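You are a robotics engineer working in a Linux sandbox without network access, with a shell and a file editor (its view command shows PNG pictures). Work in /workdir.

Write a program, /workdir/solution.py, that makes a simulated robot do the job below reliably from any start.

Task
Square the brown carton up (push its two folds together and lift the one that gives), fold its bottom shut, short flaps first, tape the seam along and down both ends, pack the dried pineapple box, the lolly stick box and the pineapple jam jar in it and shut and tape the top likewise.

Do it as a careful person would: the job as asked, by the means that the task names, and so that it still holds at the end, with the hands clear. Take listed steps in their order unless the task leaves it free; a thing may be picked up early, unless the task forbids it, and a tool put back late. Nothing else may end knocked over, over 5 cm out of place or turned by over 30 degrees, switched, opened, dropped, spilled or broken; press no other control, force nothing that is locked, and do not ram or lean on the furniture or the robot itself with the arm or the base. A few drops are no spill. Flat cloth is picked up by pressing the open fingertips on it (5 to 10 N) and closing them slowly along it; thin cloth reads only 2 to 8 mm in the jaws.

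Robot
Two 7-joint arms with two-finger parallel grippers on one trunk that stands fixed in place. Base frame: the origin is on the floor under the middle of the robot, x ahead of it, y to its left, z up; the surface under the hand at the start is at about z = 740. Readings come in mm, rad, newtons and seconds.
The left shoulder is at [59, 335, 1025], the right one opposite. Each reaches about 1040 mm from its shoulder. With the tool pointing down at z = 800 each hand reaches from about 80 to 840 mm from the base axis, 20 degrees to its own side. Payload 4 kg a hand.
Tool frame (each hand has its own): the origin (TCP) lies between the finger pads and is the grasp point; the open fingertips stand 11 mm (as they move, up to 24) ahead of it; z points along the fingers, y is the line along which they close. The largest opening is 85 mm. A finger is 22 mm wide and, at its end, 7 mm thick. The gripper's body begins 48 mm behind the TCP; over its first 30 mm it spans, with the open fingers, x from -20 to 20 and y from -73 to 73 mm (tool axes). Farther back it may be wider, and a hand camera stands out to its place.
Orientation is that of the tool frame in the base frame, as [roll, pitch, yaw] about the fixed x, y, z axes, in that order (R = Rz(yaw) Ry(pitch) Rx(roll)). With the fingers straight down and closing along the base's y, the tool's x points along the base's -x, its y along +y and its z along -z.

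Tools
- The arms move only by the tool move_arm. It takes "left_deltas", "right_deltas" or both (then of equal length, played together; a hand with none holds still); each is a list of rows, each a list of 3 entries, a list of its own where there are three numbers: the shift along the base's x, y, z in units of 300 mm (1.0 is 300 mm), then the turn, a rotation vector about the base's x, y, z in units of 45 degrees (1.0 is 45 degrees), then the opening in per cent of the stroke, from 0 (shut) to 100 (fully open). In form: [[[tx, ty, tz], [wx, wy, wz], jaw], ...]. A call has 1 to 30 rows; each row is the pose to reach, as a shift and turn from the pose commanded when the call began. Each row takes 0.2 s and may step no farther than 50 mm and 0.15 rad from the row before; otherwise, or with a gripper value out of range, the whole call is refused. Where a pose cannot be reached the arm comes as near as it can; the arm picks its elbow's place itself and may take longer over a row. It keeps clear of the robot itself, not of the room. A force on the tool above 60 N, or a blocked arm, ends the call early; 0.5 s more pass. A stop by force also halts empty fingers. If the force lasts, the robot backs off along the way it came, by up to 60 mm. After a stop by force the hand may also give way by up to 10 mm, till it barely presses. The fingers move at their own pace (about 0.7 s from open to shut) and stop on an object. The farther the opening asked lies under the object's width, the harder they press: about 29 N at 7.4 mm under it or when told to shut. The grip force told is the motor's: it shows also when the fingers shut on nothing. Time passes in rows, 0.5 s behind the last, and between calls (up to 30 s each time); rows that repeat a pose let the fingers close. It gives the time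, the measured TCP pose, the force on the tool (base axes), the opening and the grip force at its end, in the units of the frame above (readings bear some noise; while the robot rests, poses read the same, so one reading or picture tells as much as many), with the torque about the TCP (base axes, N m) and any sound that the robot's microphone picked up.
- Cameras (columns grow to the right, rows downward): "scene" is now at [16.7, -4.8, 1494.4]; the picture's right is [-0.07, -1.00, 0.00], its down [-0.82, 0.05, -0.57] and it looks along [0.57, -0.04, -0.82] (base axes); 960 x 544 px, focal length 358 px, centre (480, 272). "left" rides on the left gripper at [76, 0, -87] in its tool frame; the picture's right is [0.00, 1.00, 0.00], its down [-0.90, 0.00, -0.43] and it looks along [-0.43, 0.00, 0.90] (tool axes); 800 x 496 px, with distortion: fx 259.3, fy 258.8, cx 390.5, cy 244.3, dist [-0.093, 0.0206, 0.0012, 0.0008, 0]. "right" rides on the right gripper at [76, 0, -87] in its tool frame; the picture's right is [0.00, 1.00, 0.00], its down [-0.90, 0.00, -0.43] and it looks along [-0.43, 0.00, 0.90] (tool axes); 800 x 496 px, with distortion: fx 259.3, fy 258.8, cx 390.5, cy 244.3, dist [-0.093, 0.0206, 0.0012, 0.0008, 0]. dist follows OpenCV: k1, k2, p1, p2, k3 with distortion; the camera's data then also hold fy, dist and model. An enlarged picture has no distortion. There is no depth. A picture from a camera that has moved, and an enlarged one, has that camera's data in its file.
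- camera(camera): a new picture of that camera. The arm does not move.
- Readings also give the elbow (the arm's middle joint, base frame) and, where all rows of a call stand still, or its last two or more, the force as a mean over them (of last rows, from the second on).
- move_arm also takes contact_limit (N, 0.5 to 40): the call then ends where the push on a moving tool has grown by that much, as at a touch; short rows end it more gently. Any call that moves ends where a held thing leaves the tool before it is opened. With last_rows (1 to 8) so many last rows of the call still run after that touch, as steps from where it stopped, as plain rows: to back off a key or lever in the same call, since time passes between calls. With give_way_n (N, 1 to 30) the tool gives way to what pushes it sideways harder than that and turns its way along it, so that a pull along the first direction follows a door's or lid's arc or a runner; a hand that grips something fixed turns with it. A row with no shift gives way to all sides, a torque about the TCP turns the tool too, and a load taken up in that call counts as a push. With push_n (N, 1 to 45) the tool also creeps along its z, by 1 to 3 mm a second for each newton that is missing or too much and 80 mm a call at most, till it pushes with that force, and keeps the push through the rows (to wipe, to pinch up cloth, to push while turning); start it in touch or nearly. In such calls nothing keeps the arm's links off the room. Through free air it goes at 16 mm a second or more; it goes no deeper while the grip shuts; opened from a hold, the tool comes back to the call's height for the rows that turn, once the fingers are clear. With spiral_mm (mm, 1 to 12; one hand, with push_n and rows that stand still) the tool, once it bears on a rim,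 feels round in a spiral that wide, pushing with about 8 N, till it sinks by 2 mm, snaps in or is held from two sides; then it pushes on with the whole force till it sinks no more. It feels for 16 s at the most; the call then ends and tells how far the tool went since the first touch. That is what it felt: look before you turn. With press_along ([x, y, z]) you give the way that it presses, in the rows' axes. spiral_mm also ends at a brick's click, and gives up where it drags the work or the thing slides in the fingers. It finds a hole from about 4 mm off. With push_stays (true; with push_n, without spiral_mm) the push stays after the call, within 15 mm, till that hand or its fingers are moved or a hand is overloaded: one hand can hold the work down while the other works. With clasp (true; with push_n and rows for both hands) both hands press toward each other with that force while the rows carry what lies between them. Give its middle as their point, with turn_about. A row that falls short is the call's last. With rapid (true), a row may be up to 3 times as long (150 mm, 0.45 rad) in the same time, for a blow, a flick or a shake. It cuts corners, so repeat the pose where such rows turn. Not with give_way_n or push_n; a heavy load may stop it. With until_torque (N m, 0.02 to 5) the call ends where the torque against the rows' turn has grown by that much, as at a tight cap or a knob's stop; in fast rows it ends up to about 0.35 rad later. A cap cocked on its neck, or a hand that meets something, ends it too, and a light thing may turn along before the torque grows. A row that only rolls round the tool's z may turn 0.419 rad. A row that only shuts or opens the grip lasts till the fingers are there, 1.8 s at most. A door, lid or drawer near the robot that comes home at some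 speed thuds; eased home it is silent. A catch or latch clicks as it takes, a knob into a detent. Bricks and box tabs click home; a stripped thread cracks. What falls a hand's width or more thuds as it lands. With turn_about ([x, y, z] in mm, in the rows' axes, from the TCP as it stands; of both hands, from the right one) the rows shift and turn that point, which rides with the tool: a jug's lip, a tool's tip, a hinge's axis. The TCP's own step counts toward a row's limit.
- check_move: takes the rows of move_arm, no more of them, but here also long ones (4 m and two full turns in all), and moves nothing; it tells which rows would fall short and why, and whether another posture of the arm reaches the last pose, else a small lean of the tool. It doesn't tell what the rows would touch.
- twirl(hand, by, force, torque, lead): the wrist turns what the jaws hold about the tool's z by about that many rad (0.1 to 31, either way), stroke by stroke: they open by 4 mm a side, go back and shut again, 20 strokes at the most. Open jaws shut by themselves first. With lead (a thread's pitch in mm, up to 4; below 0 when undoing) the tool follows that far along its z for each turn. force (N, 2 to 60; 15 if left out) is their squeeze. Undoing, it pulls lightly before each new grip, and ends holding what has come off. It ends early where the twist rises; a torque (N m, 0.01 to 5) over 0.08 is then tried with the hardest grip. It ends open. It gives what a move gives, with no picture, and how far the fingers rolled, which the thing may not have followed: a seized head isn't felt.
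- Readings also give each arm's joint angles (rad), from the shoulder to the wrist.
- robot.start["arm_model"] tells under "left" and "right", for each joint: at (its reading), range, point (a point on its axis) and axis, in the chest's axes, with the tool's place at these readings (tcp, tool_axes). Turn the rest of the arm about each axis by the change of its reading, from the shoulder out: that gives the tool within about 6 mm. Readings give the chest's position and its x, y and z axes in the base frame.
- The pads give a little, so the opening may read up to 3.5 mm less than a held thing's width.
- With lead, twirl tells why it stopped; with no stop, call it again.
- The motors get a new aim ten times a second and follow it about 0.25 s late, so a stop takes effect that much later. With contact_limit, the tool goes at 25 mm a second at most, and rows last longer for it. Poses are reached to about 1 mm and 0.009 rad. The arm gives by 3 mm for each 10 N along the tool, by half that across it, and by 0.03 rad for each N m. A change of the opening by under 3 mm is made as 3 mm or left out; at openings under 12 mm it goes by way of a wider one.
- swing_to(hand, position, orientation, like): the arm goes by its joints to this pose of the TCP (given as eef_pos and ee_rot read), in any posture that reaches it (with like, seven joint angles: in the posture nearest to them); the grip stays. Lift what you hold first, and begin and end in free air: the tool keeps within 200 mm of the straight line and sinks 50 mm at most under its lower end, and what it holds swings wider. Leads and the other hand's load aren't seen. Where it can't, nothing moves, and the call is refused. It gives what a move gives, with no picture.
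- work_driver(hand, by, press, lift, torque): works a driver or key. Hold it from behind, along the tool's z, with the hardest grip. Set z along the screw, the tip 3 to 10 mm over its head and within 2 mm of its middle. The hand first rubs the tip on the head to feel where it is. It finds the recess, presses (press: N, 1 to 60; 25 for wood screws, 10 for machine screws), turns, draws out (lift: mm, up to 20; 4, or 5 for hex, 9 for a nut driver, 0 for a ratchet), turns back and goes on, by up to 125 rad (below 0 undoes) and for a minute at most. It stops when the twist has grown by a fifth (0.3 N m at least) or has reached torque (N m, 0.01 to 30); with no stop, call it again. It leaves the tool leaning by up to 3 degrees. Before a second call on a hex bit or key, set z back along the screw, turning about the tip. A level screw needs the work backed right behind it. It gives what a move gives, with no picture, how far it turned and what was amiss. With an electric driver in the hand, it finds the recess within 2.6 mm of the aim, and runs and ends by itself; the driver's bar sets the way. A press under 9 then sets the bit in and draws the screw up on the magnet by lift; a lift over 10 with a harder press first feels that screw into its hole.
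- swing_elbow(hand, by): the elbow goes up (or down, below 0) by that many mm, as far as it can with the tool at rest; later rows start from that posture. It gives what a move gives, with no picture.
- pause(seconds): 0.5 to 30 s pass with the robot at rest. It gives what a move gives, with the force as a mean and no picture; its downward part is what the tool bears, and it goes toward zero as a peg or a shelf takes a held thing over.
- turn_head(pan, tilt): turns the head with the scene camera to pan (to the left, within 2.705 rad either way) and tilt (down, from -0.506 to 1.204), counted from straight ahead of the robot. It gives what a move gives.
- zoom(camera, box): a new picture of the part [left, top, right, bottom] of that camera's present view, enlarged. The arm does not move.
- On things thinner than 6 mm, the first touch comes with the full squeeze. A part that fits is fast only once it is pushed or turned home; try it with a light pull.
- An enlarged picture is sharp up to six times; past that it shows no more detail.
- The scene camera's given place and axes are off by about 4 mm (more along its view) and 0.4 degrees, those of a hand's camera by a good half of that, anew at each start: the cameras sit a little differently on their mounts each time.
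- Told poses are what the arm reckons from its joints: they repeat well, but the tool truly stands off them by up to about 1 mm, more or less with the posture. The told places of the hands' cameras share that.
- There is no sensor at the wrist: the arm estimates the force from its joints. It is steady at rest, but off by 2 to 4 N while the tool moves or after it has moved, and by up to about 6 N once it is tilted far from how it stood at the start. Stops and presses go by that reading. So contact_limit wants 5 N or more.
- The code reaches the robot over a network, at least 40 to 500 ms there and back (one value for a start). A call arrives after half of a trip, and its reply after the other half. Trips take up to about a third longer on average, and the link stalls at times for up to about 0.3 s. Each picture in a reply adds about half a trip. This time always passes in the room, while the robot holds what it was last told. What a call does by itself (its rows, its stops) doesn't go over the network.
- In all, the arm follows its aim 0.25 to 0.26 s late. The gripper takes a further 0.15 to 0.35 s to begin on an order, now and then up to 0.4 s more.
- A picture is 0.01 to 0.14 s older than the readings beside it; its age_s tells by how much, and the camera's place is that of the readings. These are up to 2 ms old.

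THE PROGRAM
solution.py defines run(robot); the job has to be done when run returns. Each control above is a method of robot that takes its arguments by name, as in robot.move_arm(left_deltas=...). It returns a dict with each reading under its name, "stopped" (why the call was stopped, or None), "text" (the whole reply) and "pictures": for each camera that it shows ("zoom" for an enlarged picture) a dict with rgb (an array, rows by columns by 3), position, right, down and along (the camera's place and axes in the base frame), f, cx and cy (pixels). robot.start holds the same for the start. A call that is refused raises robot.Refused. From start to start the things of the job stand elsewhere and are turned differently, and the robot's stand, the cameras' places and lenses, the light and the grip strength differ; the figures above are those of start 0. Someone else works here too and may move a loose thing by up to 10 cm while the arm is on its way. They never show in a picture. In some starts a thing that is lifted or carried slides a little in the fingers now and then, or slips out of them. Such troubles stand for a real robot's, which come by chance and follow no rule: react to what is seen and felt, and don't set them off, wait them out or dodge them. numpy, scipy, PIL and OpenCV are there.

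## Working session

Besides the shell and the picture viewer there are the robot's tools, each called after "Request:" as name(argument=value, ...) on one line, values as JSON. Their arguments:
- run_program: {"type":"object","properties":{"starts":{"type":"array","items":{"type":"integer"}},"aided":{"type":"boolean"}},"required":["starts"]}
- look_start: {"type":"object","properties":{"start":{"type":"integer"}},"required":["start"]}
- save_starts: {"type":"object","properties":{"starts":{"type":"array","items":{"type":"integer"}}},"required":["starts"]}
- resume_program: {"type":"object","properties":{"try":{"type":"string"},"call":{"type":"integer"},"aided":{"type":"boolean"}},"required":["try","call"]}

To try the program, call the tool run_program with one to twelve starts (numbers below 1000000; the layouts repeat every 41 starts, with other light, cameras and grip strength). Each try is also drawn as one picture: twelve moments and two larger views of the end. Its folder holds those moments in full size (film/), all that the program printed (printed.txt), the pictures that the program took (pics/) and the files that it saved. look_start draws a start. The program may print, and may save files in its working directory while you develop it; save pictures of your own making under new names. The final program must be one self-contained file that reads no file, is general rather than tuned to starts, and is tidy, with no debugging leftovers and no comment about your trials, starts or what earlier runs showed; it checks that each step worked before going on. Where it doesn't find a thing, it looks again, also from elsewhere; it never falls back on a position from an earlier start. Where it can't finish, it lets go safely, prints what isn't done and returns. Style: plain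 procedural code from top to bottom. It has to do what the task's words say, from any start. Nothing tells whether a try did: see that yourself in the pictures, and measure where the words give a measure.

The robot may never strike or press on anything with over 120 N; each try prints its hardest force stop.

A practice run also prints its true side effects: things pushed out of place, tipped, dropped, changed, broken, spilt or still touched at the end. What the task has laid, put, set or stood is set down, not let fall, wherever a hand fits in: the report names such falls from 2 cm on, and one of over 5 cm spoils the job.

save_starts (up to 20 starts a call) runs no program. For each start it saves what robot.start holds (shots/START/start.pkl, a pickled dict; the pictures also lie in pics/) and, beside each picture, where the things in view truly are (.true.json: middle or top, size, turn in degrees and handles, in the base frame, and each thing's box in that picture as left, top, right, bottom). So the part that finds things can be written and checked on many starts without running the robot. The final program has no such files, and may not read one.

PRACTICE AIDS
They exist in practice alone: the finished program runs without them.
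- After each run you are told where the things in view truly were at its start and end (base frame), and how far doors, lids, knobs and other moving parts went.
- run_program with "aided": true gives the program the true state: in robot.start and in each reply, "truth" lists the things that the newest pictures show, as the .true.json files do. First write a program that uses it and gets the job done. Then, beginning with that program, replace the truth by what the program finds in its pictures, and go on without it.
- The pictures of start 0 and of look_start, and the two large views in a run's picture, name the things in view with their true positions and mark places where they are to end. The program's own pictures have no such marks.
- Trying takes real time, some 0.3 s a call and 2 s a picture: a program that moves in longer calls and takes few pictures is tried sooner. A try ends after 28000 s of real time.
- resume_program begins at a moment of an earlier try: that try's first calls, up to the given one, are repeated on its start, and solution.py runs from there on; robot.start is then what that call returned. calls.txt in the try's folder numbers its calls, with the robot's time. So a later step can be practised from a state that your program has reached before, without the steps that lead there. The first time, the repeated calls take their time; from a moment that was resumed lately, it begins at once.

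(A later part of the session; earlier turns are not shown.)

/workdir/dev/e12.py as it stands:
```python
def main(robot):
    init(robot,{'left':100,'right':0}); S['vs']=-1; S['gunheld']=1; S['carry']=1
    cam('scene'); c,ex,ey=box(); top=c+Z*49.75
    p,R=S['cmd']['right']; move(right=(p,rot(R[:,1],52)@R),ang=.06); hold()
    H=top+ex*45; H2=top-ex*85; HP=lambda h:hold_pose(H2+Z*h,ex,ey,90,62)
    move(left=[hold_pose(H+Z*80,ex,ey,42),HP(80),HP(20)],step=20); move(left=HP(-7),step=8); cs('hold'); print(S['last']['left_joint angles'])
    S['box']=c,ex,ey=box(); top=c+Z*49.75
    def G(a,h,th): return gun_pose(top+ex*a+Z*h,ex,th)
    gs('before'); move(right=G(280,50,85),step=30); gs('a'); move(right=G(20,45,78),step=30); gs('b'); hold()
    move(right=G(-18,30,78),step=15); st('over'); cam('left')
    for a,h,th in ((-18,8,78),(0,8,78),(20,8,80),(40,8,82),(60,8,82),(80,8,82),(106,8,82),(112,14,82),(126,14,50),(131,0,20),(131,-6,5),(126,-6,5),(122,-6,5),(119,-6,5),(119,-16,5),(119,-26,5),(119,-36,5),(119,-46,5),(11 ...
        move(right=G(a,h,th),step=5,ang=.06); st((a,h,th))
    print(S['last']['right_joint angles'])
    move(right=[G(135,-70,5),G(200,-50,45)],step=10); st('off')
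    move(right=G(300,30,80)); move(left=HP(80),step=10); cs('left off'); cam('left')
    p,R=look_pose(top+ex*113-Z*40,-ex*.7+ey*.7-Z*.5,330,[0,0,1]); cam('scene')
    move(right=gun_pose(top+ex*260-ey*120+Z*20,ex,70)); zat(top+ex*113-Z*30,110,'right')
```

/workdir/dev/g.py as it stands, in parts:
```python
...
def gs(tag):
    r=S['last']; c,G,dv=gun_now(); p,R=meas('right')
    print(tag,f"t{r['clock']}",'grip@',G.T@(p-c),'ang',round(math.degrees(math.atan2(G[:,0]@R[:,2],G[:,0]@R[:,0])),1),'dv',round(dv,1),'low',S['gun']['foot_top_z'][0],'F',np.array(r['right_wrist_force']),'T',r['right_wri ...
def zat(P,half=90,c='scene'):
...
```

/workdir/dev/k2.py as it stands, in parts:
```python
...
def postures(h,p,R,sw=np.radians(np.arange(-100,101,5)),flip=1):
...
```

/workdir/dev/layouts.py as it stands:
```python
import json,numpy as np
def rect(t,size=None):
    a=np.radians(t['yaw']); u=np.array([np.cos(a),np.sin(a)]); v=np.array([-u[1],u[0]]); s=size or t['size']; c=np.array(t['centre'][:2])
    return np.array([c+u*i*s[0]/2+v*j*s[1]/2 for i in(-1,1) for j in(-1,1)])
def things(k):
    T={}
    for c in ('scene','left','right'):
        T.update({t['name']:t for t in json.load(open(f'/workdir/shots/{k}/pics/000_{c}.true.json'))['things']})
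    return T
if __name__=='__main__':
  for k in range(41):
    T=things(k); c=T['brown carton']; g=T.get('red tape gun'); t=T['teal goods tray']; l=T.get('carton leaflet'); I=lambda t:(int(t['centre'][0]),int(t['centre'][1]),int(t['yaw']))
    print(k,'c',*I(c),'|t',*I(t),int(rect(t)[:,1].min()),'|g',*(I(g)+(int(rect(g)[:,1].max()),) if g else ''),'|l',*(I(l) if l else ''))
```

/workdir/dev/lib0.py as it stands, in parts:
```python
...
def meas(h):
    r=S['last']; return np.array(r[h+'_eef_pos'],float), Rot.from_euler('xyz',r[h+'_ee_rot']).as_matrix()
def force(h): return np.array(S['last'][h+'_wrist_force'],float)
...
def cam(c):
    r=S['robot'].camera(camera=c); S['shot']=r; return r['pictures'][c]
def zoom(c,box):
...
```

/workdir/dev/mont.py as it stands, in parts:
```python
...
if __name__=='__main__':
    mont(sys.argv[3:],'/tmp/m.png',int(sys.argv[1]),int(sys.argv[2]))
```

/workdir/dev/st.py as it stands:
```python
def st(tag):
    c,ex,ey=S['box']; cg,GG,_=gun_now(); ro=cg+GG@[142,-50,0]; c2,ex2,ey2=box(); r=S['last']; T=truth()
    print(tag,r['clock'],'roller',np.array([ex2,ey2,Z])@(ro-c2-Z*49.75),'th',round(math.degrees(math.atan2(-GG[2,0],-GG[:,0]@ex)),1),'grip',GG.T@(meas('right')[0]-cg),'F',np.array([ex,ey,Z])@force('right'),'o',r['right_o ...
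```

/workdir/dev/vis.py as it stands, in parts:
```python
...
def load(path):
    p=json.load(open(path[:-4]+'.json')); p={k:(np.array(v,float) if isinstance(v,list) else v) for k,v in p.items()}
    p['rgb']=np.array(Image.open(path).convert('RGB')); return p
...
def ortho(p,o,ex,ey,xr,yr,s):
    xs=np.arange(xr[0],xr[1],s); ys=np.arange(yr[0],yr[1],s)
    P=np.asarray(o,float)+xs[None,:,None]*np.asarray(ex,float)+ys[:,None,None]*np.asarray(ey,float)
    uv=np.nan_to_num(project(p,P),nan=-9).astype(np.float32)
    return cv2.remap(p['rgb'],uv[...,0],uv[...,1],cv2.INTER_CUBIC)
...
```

```bash
cd /workdir && python3 - <<'E'
import sys; sys.path.insert(0,'dev')
from vis import *
ims=[]
for k in (23,29,1,39,7,9,18,19,12,13,34,11):
    p=load(f'shots/{k}/pics/000_scene.png')
    im=ortho(p,[0,0,740],[0,-1,0],[-1,0,0],(-600,1000),(-900,-100),4)
    im=np.ascontiguousarray(im)
    for y in (-400,0,400,600,800): im[::4,(y+600)//4]=(255,0,0)
    for x in (200,300): im[(900-x)//4,::4]=(255,0,0)
    cv2.putText(im,str(k),(3,14),0,.5,(255,255,0)); ims.append(im)
Image.fromarray(np.vstack([np.hstack(ims[i:i+3]) for i in range(0,12,3)])).save('/tmp/m.png')
E
```

```text
(no output)
```

View /tmp/m.png

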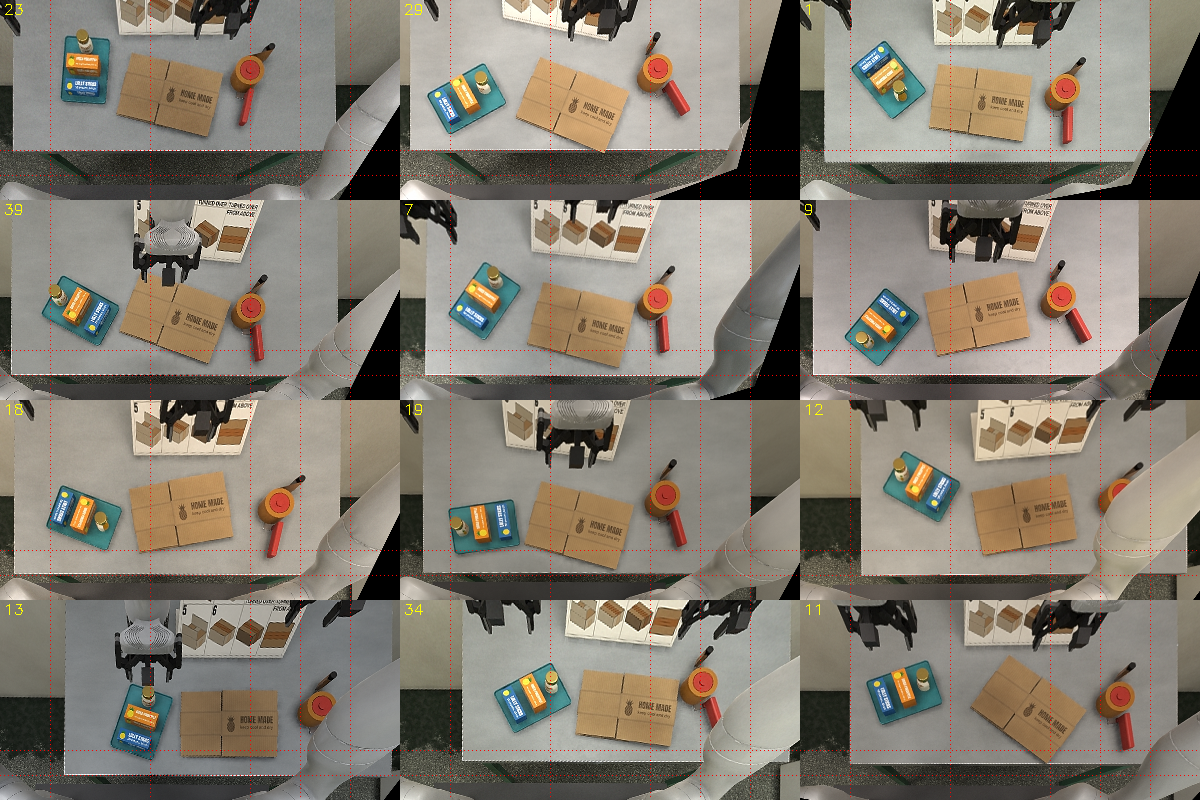

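```bash
cd /workdir
cut -c1-230 runs/025_start38/printed.txt | head -30; cut -c1-200 runs/039_start38/printed.txt | sed -n 1,32p; python3 - <<'E'
import pickle,json,glob
s=pickle.load(open('/workdir/shots/4/start.pkl','rb')); print(s['arm_model']['right'].keys() if isinstance(s['arm_model']['right'],dict) else type(s['arm_model']['right'])); print(str(s['arm_model']['right'])[-420:])
print({tuple(t['foot_top_z']) for k in range(44) for t in json.load(open(f'/workdir/shots/{k}/pics/000_scene.true.json'))['things'] if t['name']=='brown carton'})
E
```

```text
[ 449.  -203.4  869. ] [-0. -1.  0.]
[-0.377, 0.419, -1.295, 1.717, -0.079, 0.806, -0.731] [0.051, 0.26, 0.382, 1.606, -0.501, 1.475, -1.112]
[0.075, 0.485, -1.04, 1.536, 0.045, 0.778, -0.946] [0.325, 0.354, 0.07, 1.452, -0.03, 1.337, -0.269]
A t137.7 c[366.0, -202.0, 869.0] yaw-91.0 tilt90 z[821.0, 917.0] lbf:97 lw:88 rbf:96 |l [ 367.6 -151.8 1035.1] F[ 0.1  1.9 -1.4] |r [ 493.4 -204.6  918. ] F[3.1 0.2 2.4] 
0 t139.2 c[366.0, -202.0, 869.0] yaw-91.0 tilt90 z[821.0, 917.0] lbf:97 lw:88 rbf:96 |l [ 368.1 -152.4 1018.6] F[-0.4  2.7  4.7] |r [ 493.1 -204.6  918.2] F[ 2.2 -0.2  1.8] 
20 t141.2 c[368.0, -202.0, 869.0] yaw-91.0 tilt90 z[821.0, 917.0] btf:2 fbf:15 lbf:97 lw:88 rbf:96 |l [ 392.7 -153.3 1015.9] F[-5.8  4.2  8.2] |r [ 493.2 -204.3  918.5] F[3.  0.1 2.2] 
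40 t143.0 c[368.0, -202.0, 869.0] yaw-91.0 tilt90 z[821.0, 917.0] btf:2 fbf:35 lbf:97 lw:88 rbf:96 |l [ 418.1 -153.5 1004.1] F[-0.2  2.9  8. ] |r [ 492.5 -204.2  918.4] F[1.  0.3 2.6] 
58 t144.9 c[361.0, -202.0, 869.0] yaw-91.0 tilt90 z[821.0, 917.0] fbf:56 ftf:5 lbf:97 lw:88 rbf:96 |l [ 430.9 -153.6  984.2] F[2.1 2.7 6.5] |r [ 492.8 -204.3  918.4] F[0.9 0.  2.6] 
Aoff t148.8 c[358.0, -202.0, 869.0] yaw-91.0 tilt90 z[821.0, 917.0] fbf:57 ftf:6 lbf:89 lw:88 rbf:86 |l [ 429.8 -153.7  982.1] F[1.5 1.8 2.9] |r [ 528.9 -254.4 1055.3] F[ 3.   1.6 -0.7] 
90 t151.3 c[347.0, -202.0, 867.0] yaw-91.0 tilt88 z[819.0, 915.0] fbf:90 ftf:12 lbf:90 lw:88 rbf:90 |l [ 430.4 -154.   939.7] F[1.7 1.9 6.9] |r [ 528.9 -254.3 1055.3] F[ 3.   1.6 -0.6] 
[0.129, 0.764, -0.904, 1.653, 0.201, 0.469, -0.864] [-0.222, 0.454, 0.033, 1.454, -0.66, 1.454, 0.391]
0 t154.1 c[347.0, -202.0, 867.0] yaw-91.0 tilt88 z[819.0, 915.0] fbf:90 ftf:12 lbf:90 lw:88 rbf:90 |l [ 430.3 -154.1  939.7] F[1.9 1.7 6.4] |r [ 530.  -254.7 1014.8] F[2.1 2.2 1.9] 
20 t156.1 c[341.0, -199.0, 869.0] yaw-94.0 tilt90 z[821.0, 917.0] bbf:7 fbf:90 ftf:6 lbf:90 lw:88 rbf:90 |l [ 427.6 -154.4  938.8] F[0.5 2.5 7.2] |r [ 504.6 -254.4 1011.1] F[ 5.8 -0.7  1. ] 
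40 t157.9 c[340.0, -199.0, 869.0] yaw-94.0 tilt90 z[821.0, 917.0] bbf:26 fbf:90 ftf:7 lbf:90 lw:88 rbf:90 |l [ 426.8 -154.3  938.8] F[-0.7  2.4  7.3] |r [ 481.9 -253.3 1001.6] F[6.9 1.  5.3] 
90 t161.6 c[351.0, -199.0, 869.0] yaw-94.0 tilt90 z[821.0, 917.0] bbf:84 btf:6 fbf:90 lbf:90 lw:88 rbf:90 |l [ 425.8 -155.1  938.8] F[-3.9  1.3  5.4] |r [ 471.5 -254.3  943.5] F[ 3.9 -1.6 17. ] 
rest t175.0 c[349.0, -192.0, 869.0] yaw-97.0 tilt90 z[821.0, 917.0] bbf:50 fbf:53 lbf:89 lw:88 rbf:89 |l [ 422.2 -153.  1064.3] F[ 0.5  2.2 -3.5] |r [ 476.1 -253.7 1064.6] F[ 1.9  0.6 -0.5] 
[ 430.4 -202.   869. ] [-0.1 -1.   0. ]
over t181.5 c[349.0, -192.0, 869.0] yaw-97.0 tilt90 z[821.0, 917.0] bbf:50 fbf:53 lbf:89 lw:88 rbf:89 |l [ 424.1 -246.1  984.6] F[ 1.1  4.8 -1.3] |r [ 449.7 -559.  1050.2] F[1.1 0.6 0.9] 
0 t183.5 c[349.0, -192.0, 869.0] yaw-97.0 tilt90 z[821.0, 917.0] bbf:82 fbf:83 lbf:90 lw:88 rbf:90 |l [ 425.2 -246.6  940.1] F[1.  5.  7.7] |r [ 449.6 -559.  1050.3] F[1.2 0.6 0.9] 
-8 t184.3 c[349.0, -192.0, 869.0] yaw-97.0 tilt90 z[821.0, 917.0] bbf:89 fbf:90 lbf:90 lw:88 rbf:90 |l [ 425.7 -246.6  933.6] F[0.8 4.1 9.1] |r [ 449.6 -559.  1050.3] F[1.1 0.6 0.8] 
[0.988, 0.62, -0.14, 1.775, 1.922, 0.257, -2.042] [-0.389, 0.349, 0.211, 1.421, -0.073, 1.382, 0.6]
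Traceback (most recent call last):
  File "solution.py", line 201, in run
    take_gun(); cam('right'); cam('scene')
    ~~~~~~~~^^
  File "solution.py", line 167, in take_gun
hold t212.7 c[348.0, -192.0, 869.0] yaw-96.0 tilt90 z[821.0, 917.0] bbf:90 fbf:90 lbf:90 lw:88 rbf:90 |l [ 441.  -114.4  932.1] F[-1.7  4.1 19.4] |r [ 484.3 -602.  1115.3] F[ 1.4  1.3 -4.4] 
[0.265, 0.74, -0.187, 1.836, 1.698, -0.92, -0.663]
before t212.7 grip@ [-127.5  -16.3   -0.2] ang 108.6 dv -0.1 low 864.0 F [ 1.4  1.3 -4.4] T [-0.21, 0.46, -0.27] o 22.1 20.8 
a t215.8 grip@ [-127.2  -15.4   -1.4] ang 110.9 dv 0.4 low 955.0 F [ 0.5  0.3 -6.1] T [-0.11, -0.04, 0.08] o 22.1 20.5 
b t218.0 grip@ [-131.2  -16.6    0. ] ang 109.8 dv -0.2 low 945.0 F [ 1.8 -0.7 -3.6] T [0.0, 0.2, 0.2] o 22.1 20.5 
over 219.2 roller [-21.   -3.1  28.9] th 77.7 grip [-131.7  -16.3   -0.8] F [ 0.9  1.4 -3.4] o 22.1 box [ 1. -1.  0.]  
(-18, 8, 78) 221.0 roller [-18.9  -0.4  11. ] th 78.2 grip [-131.3  -17.2   -0.1] F [1.  0.9 3.9] o 22.1 box [ 1. -1.  0.] ['heard: rip'] 
(0, 8, 78) 222.4 roller [-7.2 -1.1 11.6] th 76.8 grip [-130.9  -16.1   -0.4] F [-1.9  1.1  3.5] o 22.1 box [ 1. -1.  0.]  
(20, 8, 80) 223.7 roller [12.3 -0.  11.3] th 79.0 grip [-130.9  -16.7    0. ] F [-1.9  2.4  3.6] o 22.1 box [ 1. -1.  0.] ['heard: rip'] 
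(40, 8, 82) 224.9 roller [30.1 -1.7 10.9] th 80.3 grip [-131.5  -16.2   -0.8] F [-3.9  1.9  5.1] o 22.1 box [ 1. -1.  0.] ['heard: rip'] 
(60, 8, 82) 226.3 roller [50.2 -1.6 10.9] th 80.3 grip [-131.2  -16.1   -0.8] F [-3.1  2.2  5.6] o 22.1 box [ 1. -1.  0.] ['heard: rip'] 
(80, 8, 82) 227.7 roller [70.3 -1.4 10.9] th 80.3 grip [-131.5  -16.2   -0.6] F [-3.5  1.5  5.7] o 22.1 box [ 1. -1.  0.] ['heard: rip'] 
(106, 8, 82) 229.5 roller [96.2  0.8 10.9] th 80.3 grip [-131.3  -15.8   -0.2] F [-2.9  1.   4.9] o 22.1 box [ 1. -1.  0.] ['heard: rip'] 
(112, 14, 82) 230.6 roller [105.9  -1.8  12.1] th 80.9 grip [-131.7  -15.9   -0.4] F [-1.8  0.8 -4.3] o 22.1 box [ 1. -1.  0.]  
(126, 14, 50) 239.3 roller [126.9  -0.1  12.8] th 50.6 grip [-130.9  -16.6    0.1] F [-1.   1.9 -3.7] o 22.1 box [ 1. -1.  0.]  
(131, 0, 20) 247.1 roller [130.   -0.8  -1.9] th 20.3 grip [-131.5  -15.9   -0.4] F [-1.6  4.2 -2.6] o 22.1 box [ 1. -1.  0.]  
(131, -6, 5) 250.9 roller [128.1  -1.1  -7.4] th 5.2 grip [-131.8  -15.9   -0.9] F [-1.8  3.  -2.9] o 22.1 box [ 1. -1.  0.] ['heard: rip'] 
(126, -6, 5) 251.8 roller [128.5   0.3 -13.3] th 6.4 grip [-131.4  -16.7    0.2] F [ 3.1  3.2 -2.1] o 22.4 box [ 1. -1.  0.]  
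(122, -6, 5) 252.6 roller [128.1  -1.  -16.6] th 7.0 grip [-130.9  -16.5   -0.8] F [ 6.3  2.8 -2.6] o 22.7 box [1. 0. 1.]  
(119, -6, 5) 253.4 roller [129.    2.6 -27.3] th 9.4 grip [-130.4  -17.4    0.5] F [ 6.3  2.6 -2.4] o 24.4 box [2. 0. 1.] ['heard: rip'] 
(119, -16, 5) 254.5 roller [128.2   2.8 -33.9] th 8.8 grip [-130.3  -16.4    0.5] F [ 7.6  2.3 -1.9] o 24.4 box [2. 0. 0.]  
(119, -26, 5) 255.5 roller [128.1   3.6 -43.9] th 8.8 grip [-130.5  -16.1    0.3] F [ 8.   2.2 -0.7] o 24.9 box [1. 0. 0.] ['heard: rip'] 
(119, -36, 5) 256.5 roller [127.9   2.  -56.3] th 9.4 grip [-130.4  -16.5   -1. ] F [ 5.6  2.8 -1.2] o 24.9 box [ 1. -1.  0.]  
(119, -46, 5) 257.6 roller [127.9   2.1 -66.3] th 9.4 grip [-130.5  -16.9   -0.7] F [ 7.2  1.8 -0.1] o 24.9 box [ 1. -1.  0.]  
(119, -56, 5) 258.6 roller [127.9   3.5 -76.3] th 9.4 grip [-130.4  -16.6    0.5] F [ 7.9  2.7 -1.3] o 24.9 box [ 1. -1.  0.]  
(119, -70, 5) 259.8 roller [128.7   3.4 -92.6] th 10.0 grip [-130.3  -17.6    0.4] F [ 6.3  2.3 -1. ] o 24.9 box [ 1. -1.  0.]  
[-1.358, 1.187, -0.241, 1.349, -0.728, 1.787, 1.031]
off 265.4 roller [211.8   3.8 -59. ] th 48.3 grip [-130.4  -17.1    0.9] F [-0.7  1.6 -3.1] o 24.9 box [ 1. -1.  0.]  
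left off t269.7 c[348.0, -192.0, 869.0] yaw-96.0 tilt90 z[821.0, 917.0] bbf:90 fbf:90 lbf:90 lw:88 rbf:90 |l [ 439.9 -112.7 1006.4] F[-1.5  1.9 -3.3] |r [ 396.5 -513.1 1223.6] F[ 2.4  0.6 -3.8] 
dict_keys(['at', 'range', 'point', 'axis', 'slides', 'tcp', 'tool_axes'])
8, 355.3], [478.3, -258.1, 344.6], [478.3, -257.9, 177.1]], 'axis': [[0.0, 0.0, 1.0], [0.513, 0.8584, 0.0], [-0.4046, 0.2418, -0.8819], [-0.4656, 0.7756, 0.4263], [-0.8273, -0.5525, 0.1016], [-0.5553, 0.8316, 0.0], [-0.0008, -0.0006, 1.0]], 'slides': [False, False, False, False, False, False, False], 'tcp': [478.4, -257.8, 35.1], 'tool_axes': [[-1.0, -0.0003, -0.0008], [-0.0003, 1.0, 0.0006], [0.0008, 0.0006, -1.0]]}
{(740.0, 743.0), (740.0, 744.0)}
```

```bash
mkdir -p /workdir/src && cd /workdir && cat > src/a_base.py <<'E'
"""Square up a flat carton, tape its bottom, pack three goods in it and tape its top.

Lengths are in mm and angles in degrees, in the base frame. A pose is a tuple
(position, axes, opening). The carton's own axes are ex (along its length, to the
robot's right) and ey (across it, away from the robot).
"""
import math
import re

import cv2
import numpy as np
from scipy.optimize import minimize
from scipy.spatial.transform import Rotation

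UP, AHEAD, RIGHT = np.array([[0., 0, 1], [1, 0, 0], [0, -1, 0]])
HANDS = {'left': -1, 'right': 1}
TABLE = 740.
REST_JOINTS = np.array([-.3, .2, 0, 1.45, 0, 1.49, 0])

# The carton: outer half sizes, the flaps' hinges from the middle of the walls, its card.
HALF_LONG, HALF_WIDE, HALF_HIGH = 113.5, 83.5, 50.
SHORT_HINGE, LONG_HINGE = (112., 44.), (82., 48.)
FLAP, CARD = 82., 3.5

# The tape gun, along its length (u), to its left (v) and up (w) as it lies on the table.
GUN_HEIGHT, GUN_GRIP, GUN_NOSE = 29., np.array([-98., -16, 18]), 150.
ROLLER, ROLLER_RADIUS = np.array([142., -50, 0]), 12.

PINEAPPLE, LOLLY, JAR = 'dried pineapple box', 'lolly stick box', 'pineapple jam jar'
SIZES = {PINEAPPLE: (120, 52, 40), LOLLY: (125, 45, 30), JAR: (52, 52, 60)}

state = {}


class Hitch(Exception):
    """A step went wrong; it can be tried again after a new look."""


# ---------------------------------------------------------------- geometry

def sin(angle):
    return math.sin(math.radians(angle))


def cos(angle):
    return math.cos(math.radians(angle))


def unit(vector):
    return np.asarray(vector, float) / np.linalg.norm(vector)


def turn(axis, angle):
    return Rotation.from_rotvec(unit(axis) * math.radians(angle)).as_matrix()


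def heading(yaw):
    return np.array([cos(yaw), sin(yaw), 0])


def yaw_of(vector):
    return math.degrees(math.atan2(vector[1], vector[0]))


def wrap(angle, period=360):
    return (angle + period / 2) % period - period / 2


def level(point, height):
    return np.array([point[0], point[1], height], float)


def frame(z, x):
    """Axes with the given z and with x as near to the given one as can be."""
    z = unit(z)
    x = unit(x - z * (x @ z))
    return np.column_stack([x, np.cross(z, x), z])


def leaning(toward, angle):
    """The direction of the fingers of a hand that leans over toward a side."""
    return -toward * sin(angle) - UP * cos(angle)


def lead(opening):
    """How far the fingertips stand ahead of the TCP."""
    return math.sqrt(57 ** 2 - (opening / 2 - 5.8) ** 2) - 32.7


def tips_at(spot, z, x, opening, push):
    """The pose in which the fingertips, pushing along `push`, touch a spot."""
    axes = frame(z, x)
    side = np.clip(4 * push @ axes, -1, 1)
    corner = [11 * side[0], 0 if opening else 6.5 * side[1], lead(opening)]
    return spot - axes @ corner, axes, opening


def shifted(pose, shift):
    return (pose[0] + shift,) + tuple(pose[1:])


def opened(pose, opening):
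    return pose[0], pose[1], opening


def carried(pose, old, new, rotation):
    """A pose that rides with a thing which turns about `old` and goes to `new`."""
    return new + rotation @ (pose[0] - old), rotation @ pose[1], pose[2]


# ---------------------------------------------------------------- motion

def reading(hand, name):
    return np.array(state['reply'][f'{hand}_{name}'], float)


def measured(hand):
    return reading(hand, 'eef_pos'), Rotation.from_euler('xyz', reading(hand, 'ee_rot')).as_matrix()


def aim(hand):
    return state['aim'][hand]


def take_stock(hand):
    """Make the hand's measured pose its aim, as the robot does after a stop."""
    state['aim'][hand] = measured(hand) + (aim(hand)[2],)


def spread(ways, step, twist):
    """Cut the hands' ways into equally many rows of limited length and turn."""
    rows = {hand: [aim(hand)] for hand in ways}
    for k in range(max(map(len, ways.values()))):
        legs, count = {}, 1
        for hand, way in ways.items():
            start, end = rows[hand][-1], way[min(k, len(way) - 1)]
            shift, vector = end[0] - start[0], Rotation.from_matrix(end[1] @ start[1].T).as_rotvec()
            legs[hand] = start, shift, vector, end[2]
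            count = max(count, math.ceil(np.linalg.norm(shift) / step),
                        math.ceil(math.degrees(np.linalg.norm(vector)) / twist))
        for hand, (start, shift, vector, opening) in legs.items():
            rows[hand] += [(start[0] + shift * t, Rotation.from_rotvec(vector * t).as_matrix() @ start[1], opening)
                           for t in np.arange(1, count + 1) / count]
    return {hand: rows[hand][1:] for hand in ways}


def move(left=None, right=None, step=40, twist=7.5, touch=None, holding=False):
    """Lead the hands through a pose or a list of poses each.

    With `touch` (N) the move ends at a contact, and True is returned. With `holding`,
    the loss of the held thing is a hitch.
    """
    ways = {hand: way if isinstance(way, list) else [way]
            for hand, way in (('left', left), ('right', right)) if way is not None}
    rows = spread(ways, step, twist)
    while all(rows.values()):
        order = {'contact_limit': touch} if touch else {}
        for hand in rows:
            position, axes, _ = aim(hand)
            order[hand + '_deltas'] = [
                [((p - position) / 300).tolist(),
                 (Rotation.from_matrix(a @ axes.T).as_rotvec() * 4 / math.pi).tolist(), opening / .85]
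                for p, a, opening in rows[hand][:30]]
        reply = state['reply'] = state['robot'].move_arm(**order)
        state['rips'] += reply['text'].count('rip')  - reply['text'].count('grip')
        trouble = reply['stopped'] or ('out of reach' if 'out of reach' in reply['text'] else '')
        row = re.search(r'row (\d+)', reply['stopped'] or reply['text']) if trouble else None
        done = int(row.group(1)) if row else 30
        for hand in rows:
            state['aim'][hand] = rows[hand][:done][-1]
            rows[hand] = rows[hand][done:] or ([aim(hand)] if trouble else [])
        if not trouble:
            continue
        for hand in rows:
            take_stock(hand)
        if 'as much as was asked' in trouble:
            return True
        if 'held thing' not in trouble or holding:
            raise Hitch(trouble.split(';')[0])
        rows = spread(rows, 45, 8)
    return False


def grip(hand, opening):
    """Set the fingers with the arm at rest, and tell how wide they end."""
    move(**{hand: opened(aim(hand), opening)})
    return float(reading(hand, 'opening'))


def wait(seconds):
    state['reply'] = state['robot'].pause(seconds=seconds)


def approach(step=40, holding=False, **poses):
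    """Move through free air, and take out what offset earlier stops have left."""
    move(step=step, holding=holding, **poses)
    for hand in poses:
        goal = aim(hand)
        if np.linalg.norm(measured(hand)[0] - goal[0]) > 3.5:
            take_stock(hand)
            move(holding=holding, **{hand: goal})


def tool_pose(hand, joints):
    """Where the tool is at these joint angles, by the arm's model."""
    model = state['arm_model'][hand]
    position, axes = np.array(model['tcp'], float), np.array(model['tool_axes'], float).T
    for k in reversed(range(7)):
        rotation = turn(model['axis'][k], math.degrees(joints[k] - model['at'][k]))
        position, axes = model['point'][k] + rotation @ (position - model['point'][k]), rotation @ axes
    chest = np.array(state['reply']['chest axes']).T
    return state['reply']['chest position'] + chest @ position, chest @ axes


def take_posture(hand, joints):
    """Bring the arm to a posture by its joints, in stages that keep the tool's way short."""
    start = reading(hand, 'joint angles')
    count = math.ceil(np.abs(joints - start).max() / .9)
    for t in np.arange(1, count + 1) / count:
        stage = start + (joints - start) * t
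        position, axes = tool_pose(hand, stage)
        try:
            state['reply'] = state['robot'].swing_to(
                hand=hand, position=position.tolist(), like=stage.tolist(),
                orientation=Rotation.from_matrix(axes).as_euler('xyz').tolist())
        except state['robot'].Refused:
            continue
        take_stock(hand)
    if np.abs(joints - reading(hand, 'joint angles')).max() > 1:
        raise Hitch(f'the {hand} arm did not come to its posture')


def rest(*hands):
    """Take raised hands aside, out of the head's view of the table, fingers down."""
    plain = {hand: tool_pose(hand, REST_JOINTS) + (aim(hand)[2],) for hand in hands
             if np.abs(reading(hand, 'joint angles') - REST_JOINTS)[4:].max() < 2}
    if plain:
        move(**plain)
    for hand in hands:
        if np.abs(reading(hand, 'joint angles') - REST_JOINTS).max() > .35:
            take_posture(hand, REST_JOINTS)
        take_stock(hand)
E
cat > src/c_job.py <<'E'


# ---------------------------------------------------------------- the tape gun

def gun_grip(centre, yaw, opening):
    """The pose in which the right hand takes the lying gun by its handle."""
    return centre + turn(UP, yaw) @ GUN_GRIP, frame(-UP, heading(yaw)), opening


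def seize_gun():
    """Shut the right hand on the handle of the gun where it lies."""
    centre, yaw = find_gun()
    pose = gun_grip(centre, yaw, 60)
    approach(right=shifted(pose, UP * 70))
    if move(right=pose, step=8, touch=12) and aim('right')[0][2] > pose[0][2] + 5:
        raise Hitch('the fingers met the gun on their way down')
    if not 18 < grip('right', 0) < 28:
        raise Hitch("the gun's handle is not between the fingers")
    return centre, yaw


def slide_gun(centre, yaw):
    """Slide the seized gun over the table, round the outside of the carton."""
    goal = gun_grip(centre, yaw, 0)
    goal = level(goal[0], aim('right')[0][2]), goal[1], 0
    outside = min(goal[0][1], aim('right')[0][1])
    way = [shifted(pose, RIGHT * (pose[0][1] - outside)) for pose in (aim('right'), goal)]
    move(right=way + [goal], step=15, twist=3, holding=True)


def leave_gun():
    grip('right', 60)
    move(right=shifted(aim('right'), UP * 200))


def clear_gun_away():
    """Slide the gun to its parking place if it lies where the carton is to be squared."""
    if spot_gun()[0][1] > state['park'][1] + 15:
        seize_gun()
        slide_gun(state['park'], 0)
        leave_gun()
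        rest('right')


def put_gun_back():
    centre, yaw = state['gun home']
    for _ in range(3):
        now, now_yaw = spot_gun()
        if np.linalg.norm(now - centre) < 25 and abs(wrap(now_yaw - yaw)) < 12:
            return
        seize_gun()
        slide_gun(centre, yaw)
        leave_gun()
        rest('right')
    raise Hitch('the gun is not back in its place')


def lift_gun():
    """Take up the gun so that it hangs nose down, with the hand leaning back from it."""
    seize_gun()
    slide_gun(state['park'], 0)
    start = aim('right')
    nose = level(state['park'] + AHEAD * GUN_NOSE, TABLE)
    arc = [(nose + turn(RIGHT, -a) @ (start[0] - nose), start[1], 0) for a in range(10, 51, 10)]
    move(right=arc, step=15, holding=True)
    high = level(arc[-1][0], 1110)
    move(right=(high, turn(RIGHT, 21) @ start[1], 0), step=12, holding=True)
    tilt = 46
    for _ in range(4):
        move(right=(high, turn(RIGHT, tilt) @ start[1], 0), twist=3, holding=True)
        hang = measure_hang()
        if hang > 104:
            return
        tilt = min(72, tilt + 109 - hang)
    if hang < 95:
        raise Hitch('the gun does not swing down in the fingers')


def gun_pose(spot, axes, point=ROLLER):
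    """The right hand's pose that brings a point of the held gun to a spot."""
    offset, rotation = state['hang']
    return spot + axes @ (offset - point), axes @ rotation, 0


def roller_at(spot, ex, slope):
    """The pose for taping along ex, with the gun standing at a slope to that direction."""
    u, w = -ex * cos(slope) - UP * sin(slope), np.cross(UP, ex)
    return gun_pose(spot, np.column_stack([u, np.cross(w, u), w]))


def lay_gun():
    """Set the gun's nose on its parking place and lower the handle."""
    nose = np.array([GUN_NOSE, 0, -GUN_HEIGHT])
    spot = level(state['park'] + AHEAD * GUN_NOSE, TABLE)
    steep = gun_pose(spot, turn(RIGHT, -68), nose)
    move(right=[shifted(steep, UP * 130), shifted(steep, UP * 15)], step=25, twist=5, holding=True)
    tilt = math.degrees(math.asin(steep[1][0, 2]))
    arc = [(gun_pose(spot, turn(RIGHT, -a), nose)[0], frame(leaning(-AHEAD, tilt * max(a - 8, 0) / 60), AHEAD), 0)
           for a in (60, 50, 40, 30, 20, 8)]
    move(right=arc, step=12, twist=3)
    move(right=(level(arc[-1][0], TABLE + GUN_HEIGHT + 2), arc[-1][1], 0), step=2, touch=7)
    leave_gun()


# ---------------------------------------------------------------- squaring and turning the carton

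def align_flat():
    """Drag the flat carton with two fingertips until it lies straight before the robot."""
    goal = level(state['station'] + RIGHT * 47, TABLE)
    for _ in range(4):
        centre, yaw = find_flat()
        if np.linalg.norm(centre - goal) < 15 and abs(yaw + 90) < 5:
            return centre, yaw
        ex = heading(yaw)
        poses = {hand: tips_at(centre + ex * side * 120 + UP * 4.5, -UP, np.cross(UP, ex), 0, -UP)
                 for hand, side in HANDS.items()}
        approach(**{hand: [shifted(pose, UP * 150), shifted(pose, UP * 25)] for hand, pose in poses.items()})
        move(step=5, **poses)
        turns = np.linspace(0, -90 - yaw, 5)
        move(step=10, twist=2, **{hand: [carried(pose, centre, goal, turn(UP, a)) for a in turns]
                                  for hand, pose in poses.items()})
        move(step=25, **{hand: shifted(aim(hand), UP * 150) for hand in HANDS})
        rest(*HANDS)
    raise Hitch('the flat carton does not stay where it is dragged')


def fold_poses(fold, ex, angle, squeeze=None):
    """Both hands' poses while the carton opens to an angle, from flat with its left fold at `fold`.

    The left finger pushes the fold that stays on the table. The right hand's outer finger
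    pushes the other fold and lifts it; at the end its inner finger presses on the top.
    """
    if squeeze is None:
        squeeze = np.interp(angle, [12, 20, 30, 40, 50, 60, 90], [16, 12, 6, 3, 2, 1, 1])
    fold = fold + ex * 115 * (1 - max(cos(angle), 0))
    lean = np.interp(angle, [68, 90], [0, 40])
    height = 1.2 + 22 * sin(lean)
    face = (height * cos(angle) - CARD) / sin(angle) if angle > 60 else -CARD * sin(angle)
    left = tips_at(fold + ex * (face + squeeze) + UP * height, leaning(-ex, lean), -ex, 0, ex)

    opening = np.interp(angle, [45, 80], [85, 45])
    lean = np.interp(angle, [12, 40, 68, 80, 110, 135], [9, 14, 28, 33, 33, 16])
    depth = np.interp(angle, [12, 40, 80, 100, 110], [1.5, 8, 15, 17, 21.5])
    wall, normal = ex * cos(angle) + UP * sin(angle), ex * sin(angle) - UP * cos(angle)
    corner = fold + ex * 220 + UP * CARD + wall * 160
    half = (ex * cos(lean) - UP * sin(lean)) * opening / 2
    if angle < 20:
        spot = corner - UP * depth - ex * squeeze - half
    elif angle < 70:
        bulge = CARD * sin(angle) - (depth - CARD * cos(angle)) * sin(lean) / cos(lean)
        spot = corner - UP * depth + ex * (bulge - squeeze) - half
    elif angle <= 110:
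        spot = corner + normal * CARD - wall * depth - ex * squeeze - half
    else:
        spot = corner + UP * 3 - ex * 30 + half
    return left, tips_at(spot, leaning(ex, lean), -np.cross(UP, ex), opening, UP * 0)


def square_up():
    """Push the two folds together, lift the one that gives, and bend it past square."""
    centre, yaw = align_flat()
    ex = heading(yaw)
    fold = centre - ex * 190

    def open_through(angles, step):
        poses = [fold_poses(fold, ex, angle) for angle in angles]
        move([pair[0] for pair in poses], [pair[1] for pair in poses], step)

    left, right = fold_poses(fold, ex, 2, squeeze=-9)
    half_way = shifted((right[0], frame(-UP, ex), 85), UP * 220)
    approach(left=[shifted(left, UP * 220), shifted(left, UP * 100), shifted(left, UP * 15)],
             right=[half_way, shifted(right, UP * 100), shifted(right, UP * 15)])
    if move(left, right, step=4, touch=12):
        raise Hitch('a finger came down on the carton')
    open_through([2, 4, 8, 12], 3)
    open_through([16, 20, 25, 30, 35, 40], 6)
    open_through([50, 60, 68, 72, 76, 80, 85, 90, 95, 100, 105, 110], 9)
    left = shifted(aim('left'), -ex * 20 + UP * 10)
    away = shifted(left, UP * 90 - left[1][:, 2] * 130)
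    move(left=[left, away, shifted(away, UP * 100)], step=25)
    bends = [fold_poses(fold, ex, angle)[1] for angle in np.linspace(110, 131, 6)]
    move(right=bends, step=10)
    wait(3)
    free = fold_poses(fold, ex, 105)[1]
    move(right=bends[::-1] + [free, shifted(free, UP * 20 + ex * 15), shifted(free, UP * 50 + ex * 40)], step=10)
    move(right=[shifted(free, UP * 150 + ex * 80), (free[0] + UP * 190 + ex * 120, frame(-UP, ex), 60)])
    rest(*HANDS)
    state['carton'] = dict(centre=level(fold + ex * 225, TABLE + HALF_WIDE), yaw=yaw, roll=0, shut=0)


def clasp_poses(centre, axis, reach, inward, lean, cameras):
    """Both hands' open fingertips on two opposite walls, `reach` from the middle."""
    return {hand: tips_at(centre + axis * side * far, inward * cos(lean) - axis * side * sin(lean),
                          axis * camera, 60, -axis * side)
            for (hand, side), far, camera in zip(HANDS.items(), np.broadcast_to(reach, 2), cameras)}


def height_at(roll, shut):
    """The height of the carton's middle when it is rolled about its length and touches the table."""
    ends = [HALF_HIGH if shut > end else LONG_HINGE[1] + FLAP - 1 for end in (0, 1)]
    return TABLE + HALF_WIDE * abs(cos(roll)) + max(ends[1] * sin(roll), -ends[0] * sin(roll))


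def tip_over(roll):
    """Clasp the carton by its short walls and give it a quarter turn about its length, to `roll`."""
    carton = find_carton()
    if carton['roll'] == roll:
        return
    centre, ex, skew = carton['centre'], heading(carton['yaw']), carton['skew']
    hold = centre - np.cross(UP, ex) * (18 if roll == 270 else 0)
    goal = state['station'] + RIGHT * (30 if roll == 180 else 0)

    def clasp(*reach):
        return clasp_poses(hold, ex, HALF_LONG + np.array(reach), turn(ex, 55) @ -UP, 50, (1, -1))

    take_posture('left', CLASP_JOINTS)
    near = clasp(18, 22 + skew * .7)
    approach(**{hand: [shifted(pose, UP * 170), shifted(pose, UP * 50)] for hand, pose in near.items()})
    if move(step=10, touch=12, **near):
        raise Hitch('a hand came down on the carton')
    move(step=8, **clasp(-3, skew * .6))
    poses = clasp(-6, -6)
    move(step=4, **poses)
    way = []
    for share, clear in [(0, 12)] + [(t, 14) for t in np.linspace(.1, 1, 10)] + [(1, -1)]:
        height = height_at(roll - 90 + 90 * share, carton['shut']) + clear
        way.append((level(centre + (goal - centre) * share, height),
                    turn(UP, (-90 - carton['yaw']) * share) @ turn(ex, -90 * share)))
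    move(step=12, twist=4, **{hand: [carried(pose, centre, *stage) for stage in way] for hand, pose in poses.items()})
    carton.update(centre=way[-1][0] + UP, yaw=-90, roll=roll)
    move(step=8, **{hand: shifted(aim(hand), RIGHT * side * 22 + UP * 5) for hand, side in HANDS.items()})
    move(**{hand: shifted(aim(hand), RIGHT * side * 30 + UP * 200) for hand, side in HANDS.items()})
    rest(*HANDS)
    if find_carton()['roll'] != roll:
        raise Hitch('the carton did not turn over')


def swivel(yaw):
    """Clasp the carton from the left and right, and turn it on the table to this yaw at the station."""
    carton = find_carton()
    centre = carton['centre']
    bearing = -90 + wrap(carton['yaw'] + 90, 90)
    lengthwise = abs(wrap(carton['yaw'] - bearing, 180)) < 45
    reach, angle = HALF_LONG if lengthwise else HALF_WIDE, (yaw - carton['yaw'] + 45) % 180 - 45

    def clasp(gap):
        return clasp_poses(centre + UP * 12, heading(bearing), reach + gap, -UP, 22, (1, 1))

    approach(**{hand: [shifted(pose, UP * 170), shifted(pose, UP * 60)] for hand, pose in clasp(25).items()})
    if move(step=10, touch=12, **clasp(18)):
        raise Hitch('a hand came down on the carton')
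    move(step=5, **clasp(-6))
    goal = level(state['station'], centre[2])
    way = [(centre + (goal - centre) * t, turn(UP, angle * t)) for t in np.linspace(0, 1, 10)]
    move(step=12, twist=4, **{hand: [carried(pose, centre, *stage) for stage in way]
                              for hand, pose in clasp(-6).items()})
    carton.update(centre=goal, yaw=carton['yaw'] + angle)
    move(step=10, **{hand: carried(pose, centre, *way[-1]) for hand, pose in clasp(18).items()})
    move(**{hand: shifted(aim(hand), UP * 120) for hand in HANDS})
    rest(*HANDS)


def straight_carton():
    """Look at the carton, and bring it back to the station if it has come to stand elsewhere."""
    for _ in range(3):
        carton = find_carton()
        carton['yaw'] = -90 + wrap(carton['yaw'] + 90, 180)
        if np.linalg.norm((carton['centre'] - state['station'])[:2]) < 25 and abs(carton['yaw'] + 90) < 8:
            ex = heading(carton['yaw'])
            return carton['centre'], ex, np.cross(UP, ex)
        swivel(-90)
    raise Hitch('the carton does not stay at its station')


# ---------------------------------------------------------------- shutting and taping

def on_flap(centre, out, hinge, angle, reach, gap=0):
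    """A spot on the outer face of a flap that is folded in by an angle, and the way into that face."""
    along, normal = UP * cos(angle) - out * sin(angle), out * cos(angle) + UP * sin(angle)
    return centre + out * hinge[0] + UP * hinge[1] + along * reach + normal * (CARD / 2 + gap), -normal


def shut_flaps():
    """Fold the short flaps in and hold them, then fold the near and the far long flap over them."""
    centre, ex, ey = straight_carton()

    def left_short(angle, gap=0):
        spot, push = on_flap(centre - ey * 14, -ex, SHORT_HINGE, angle, np.interp(angle, [0, 90], [60, 48]), gap)
        return tips_at(spot, leaning(-ex, 35), -ex, 0, push)

    def right_short(angle, gap=0):
        spot, _ = on_flap(centre + ey * 50, ex, SHORT_HINGE, angle, np.interp(angle, [0, 90], [58, 69.5]), gap)
        return tips_at(spot - ex * 42.5, -UP, ey, 85, -UP)

    def near_edge(angle, sink):
        spot, _ = on_flap(centre - ex * 60, -ey, LONG_HINGE, angle, FLAP)
        return tips_at(spot - UP * sink, leaning(-ex, 38), ey, 0, -UP)

    def long_face(side, angle, gap=0):
        spot, push = on_flap(centre + ex * side * 60, ey * side, LONG_HINGE, angle, 60, gap)
        return tips_at(spot, -UP - (ex + ey) * side * .4, ey, 0, push)

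    approach(left=[shifted(left_short(0, 25), UP * 110), left_short(0, 15)],
             right=[shifted(right_short(0, 25), UP * 110), right_short(0, 15)], step=30)
    angles = np.linspace(0, 96, 9)
    move([left_short(a) for a in angles], [right_short(a / 2) for a in angles], step=8)
    move(right=[right_short(a) for a in (60, 70, 80, 90)] + [right_short(90, -6)], step=8)

    move(left=[shifted(left_short(90), UP * 40 - ex * 30), shifted(left_short(90), UP * 130 - ex * 70),
               shifted(near_edge(0, -60), -ex * 20), near_edge(0, -12)], step=30)
    move(left=[near_edge(a, 7) for a in (0, 5, 10, 20, 30, 40)] + [near_edge(a, 5) for a in (50, 62)], step=5)
    move(left=[near_edge(62, -15), near_edge(35, -25), long_face(-1, 10, 20), long_face(-1, 25, 5)], step=15)
    move(left=[long_face(-1, a) for a in range(30, 91, 10)] + [long_face(-1, 90, -7)], step=7)

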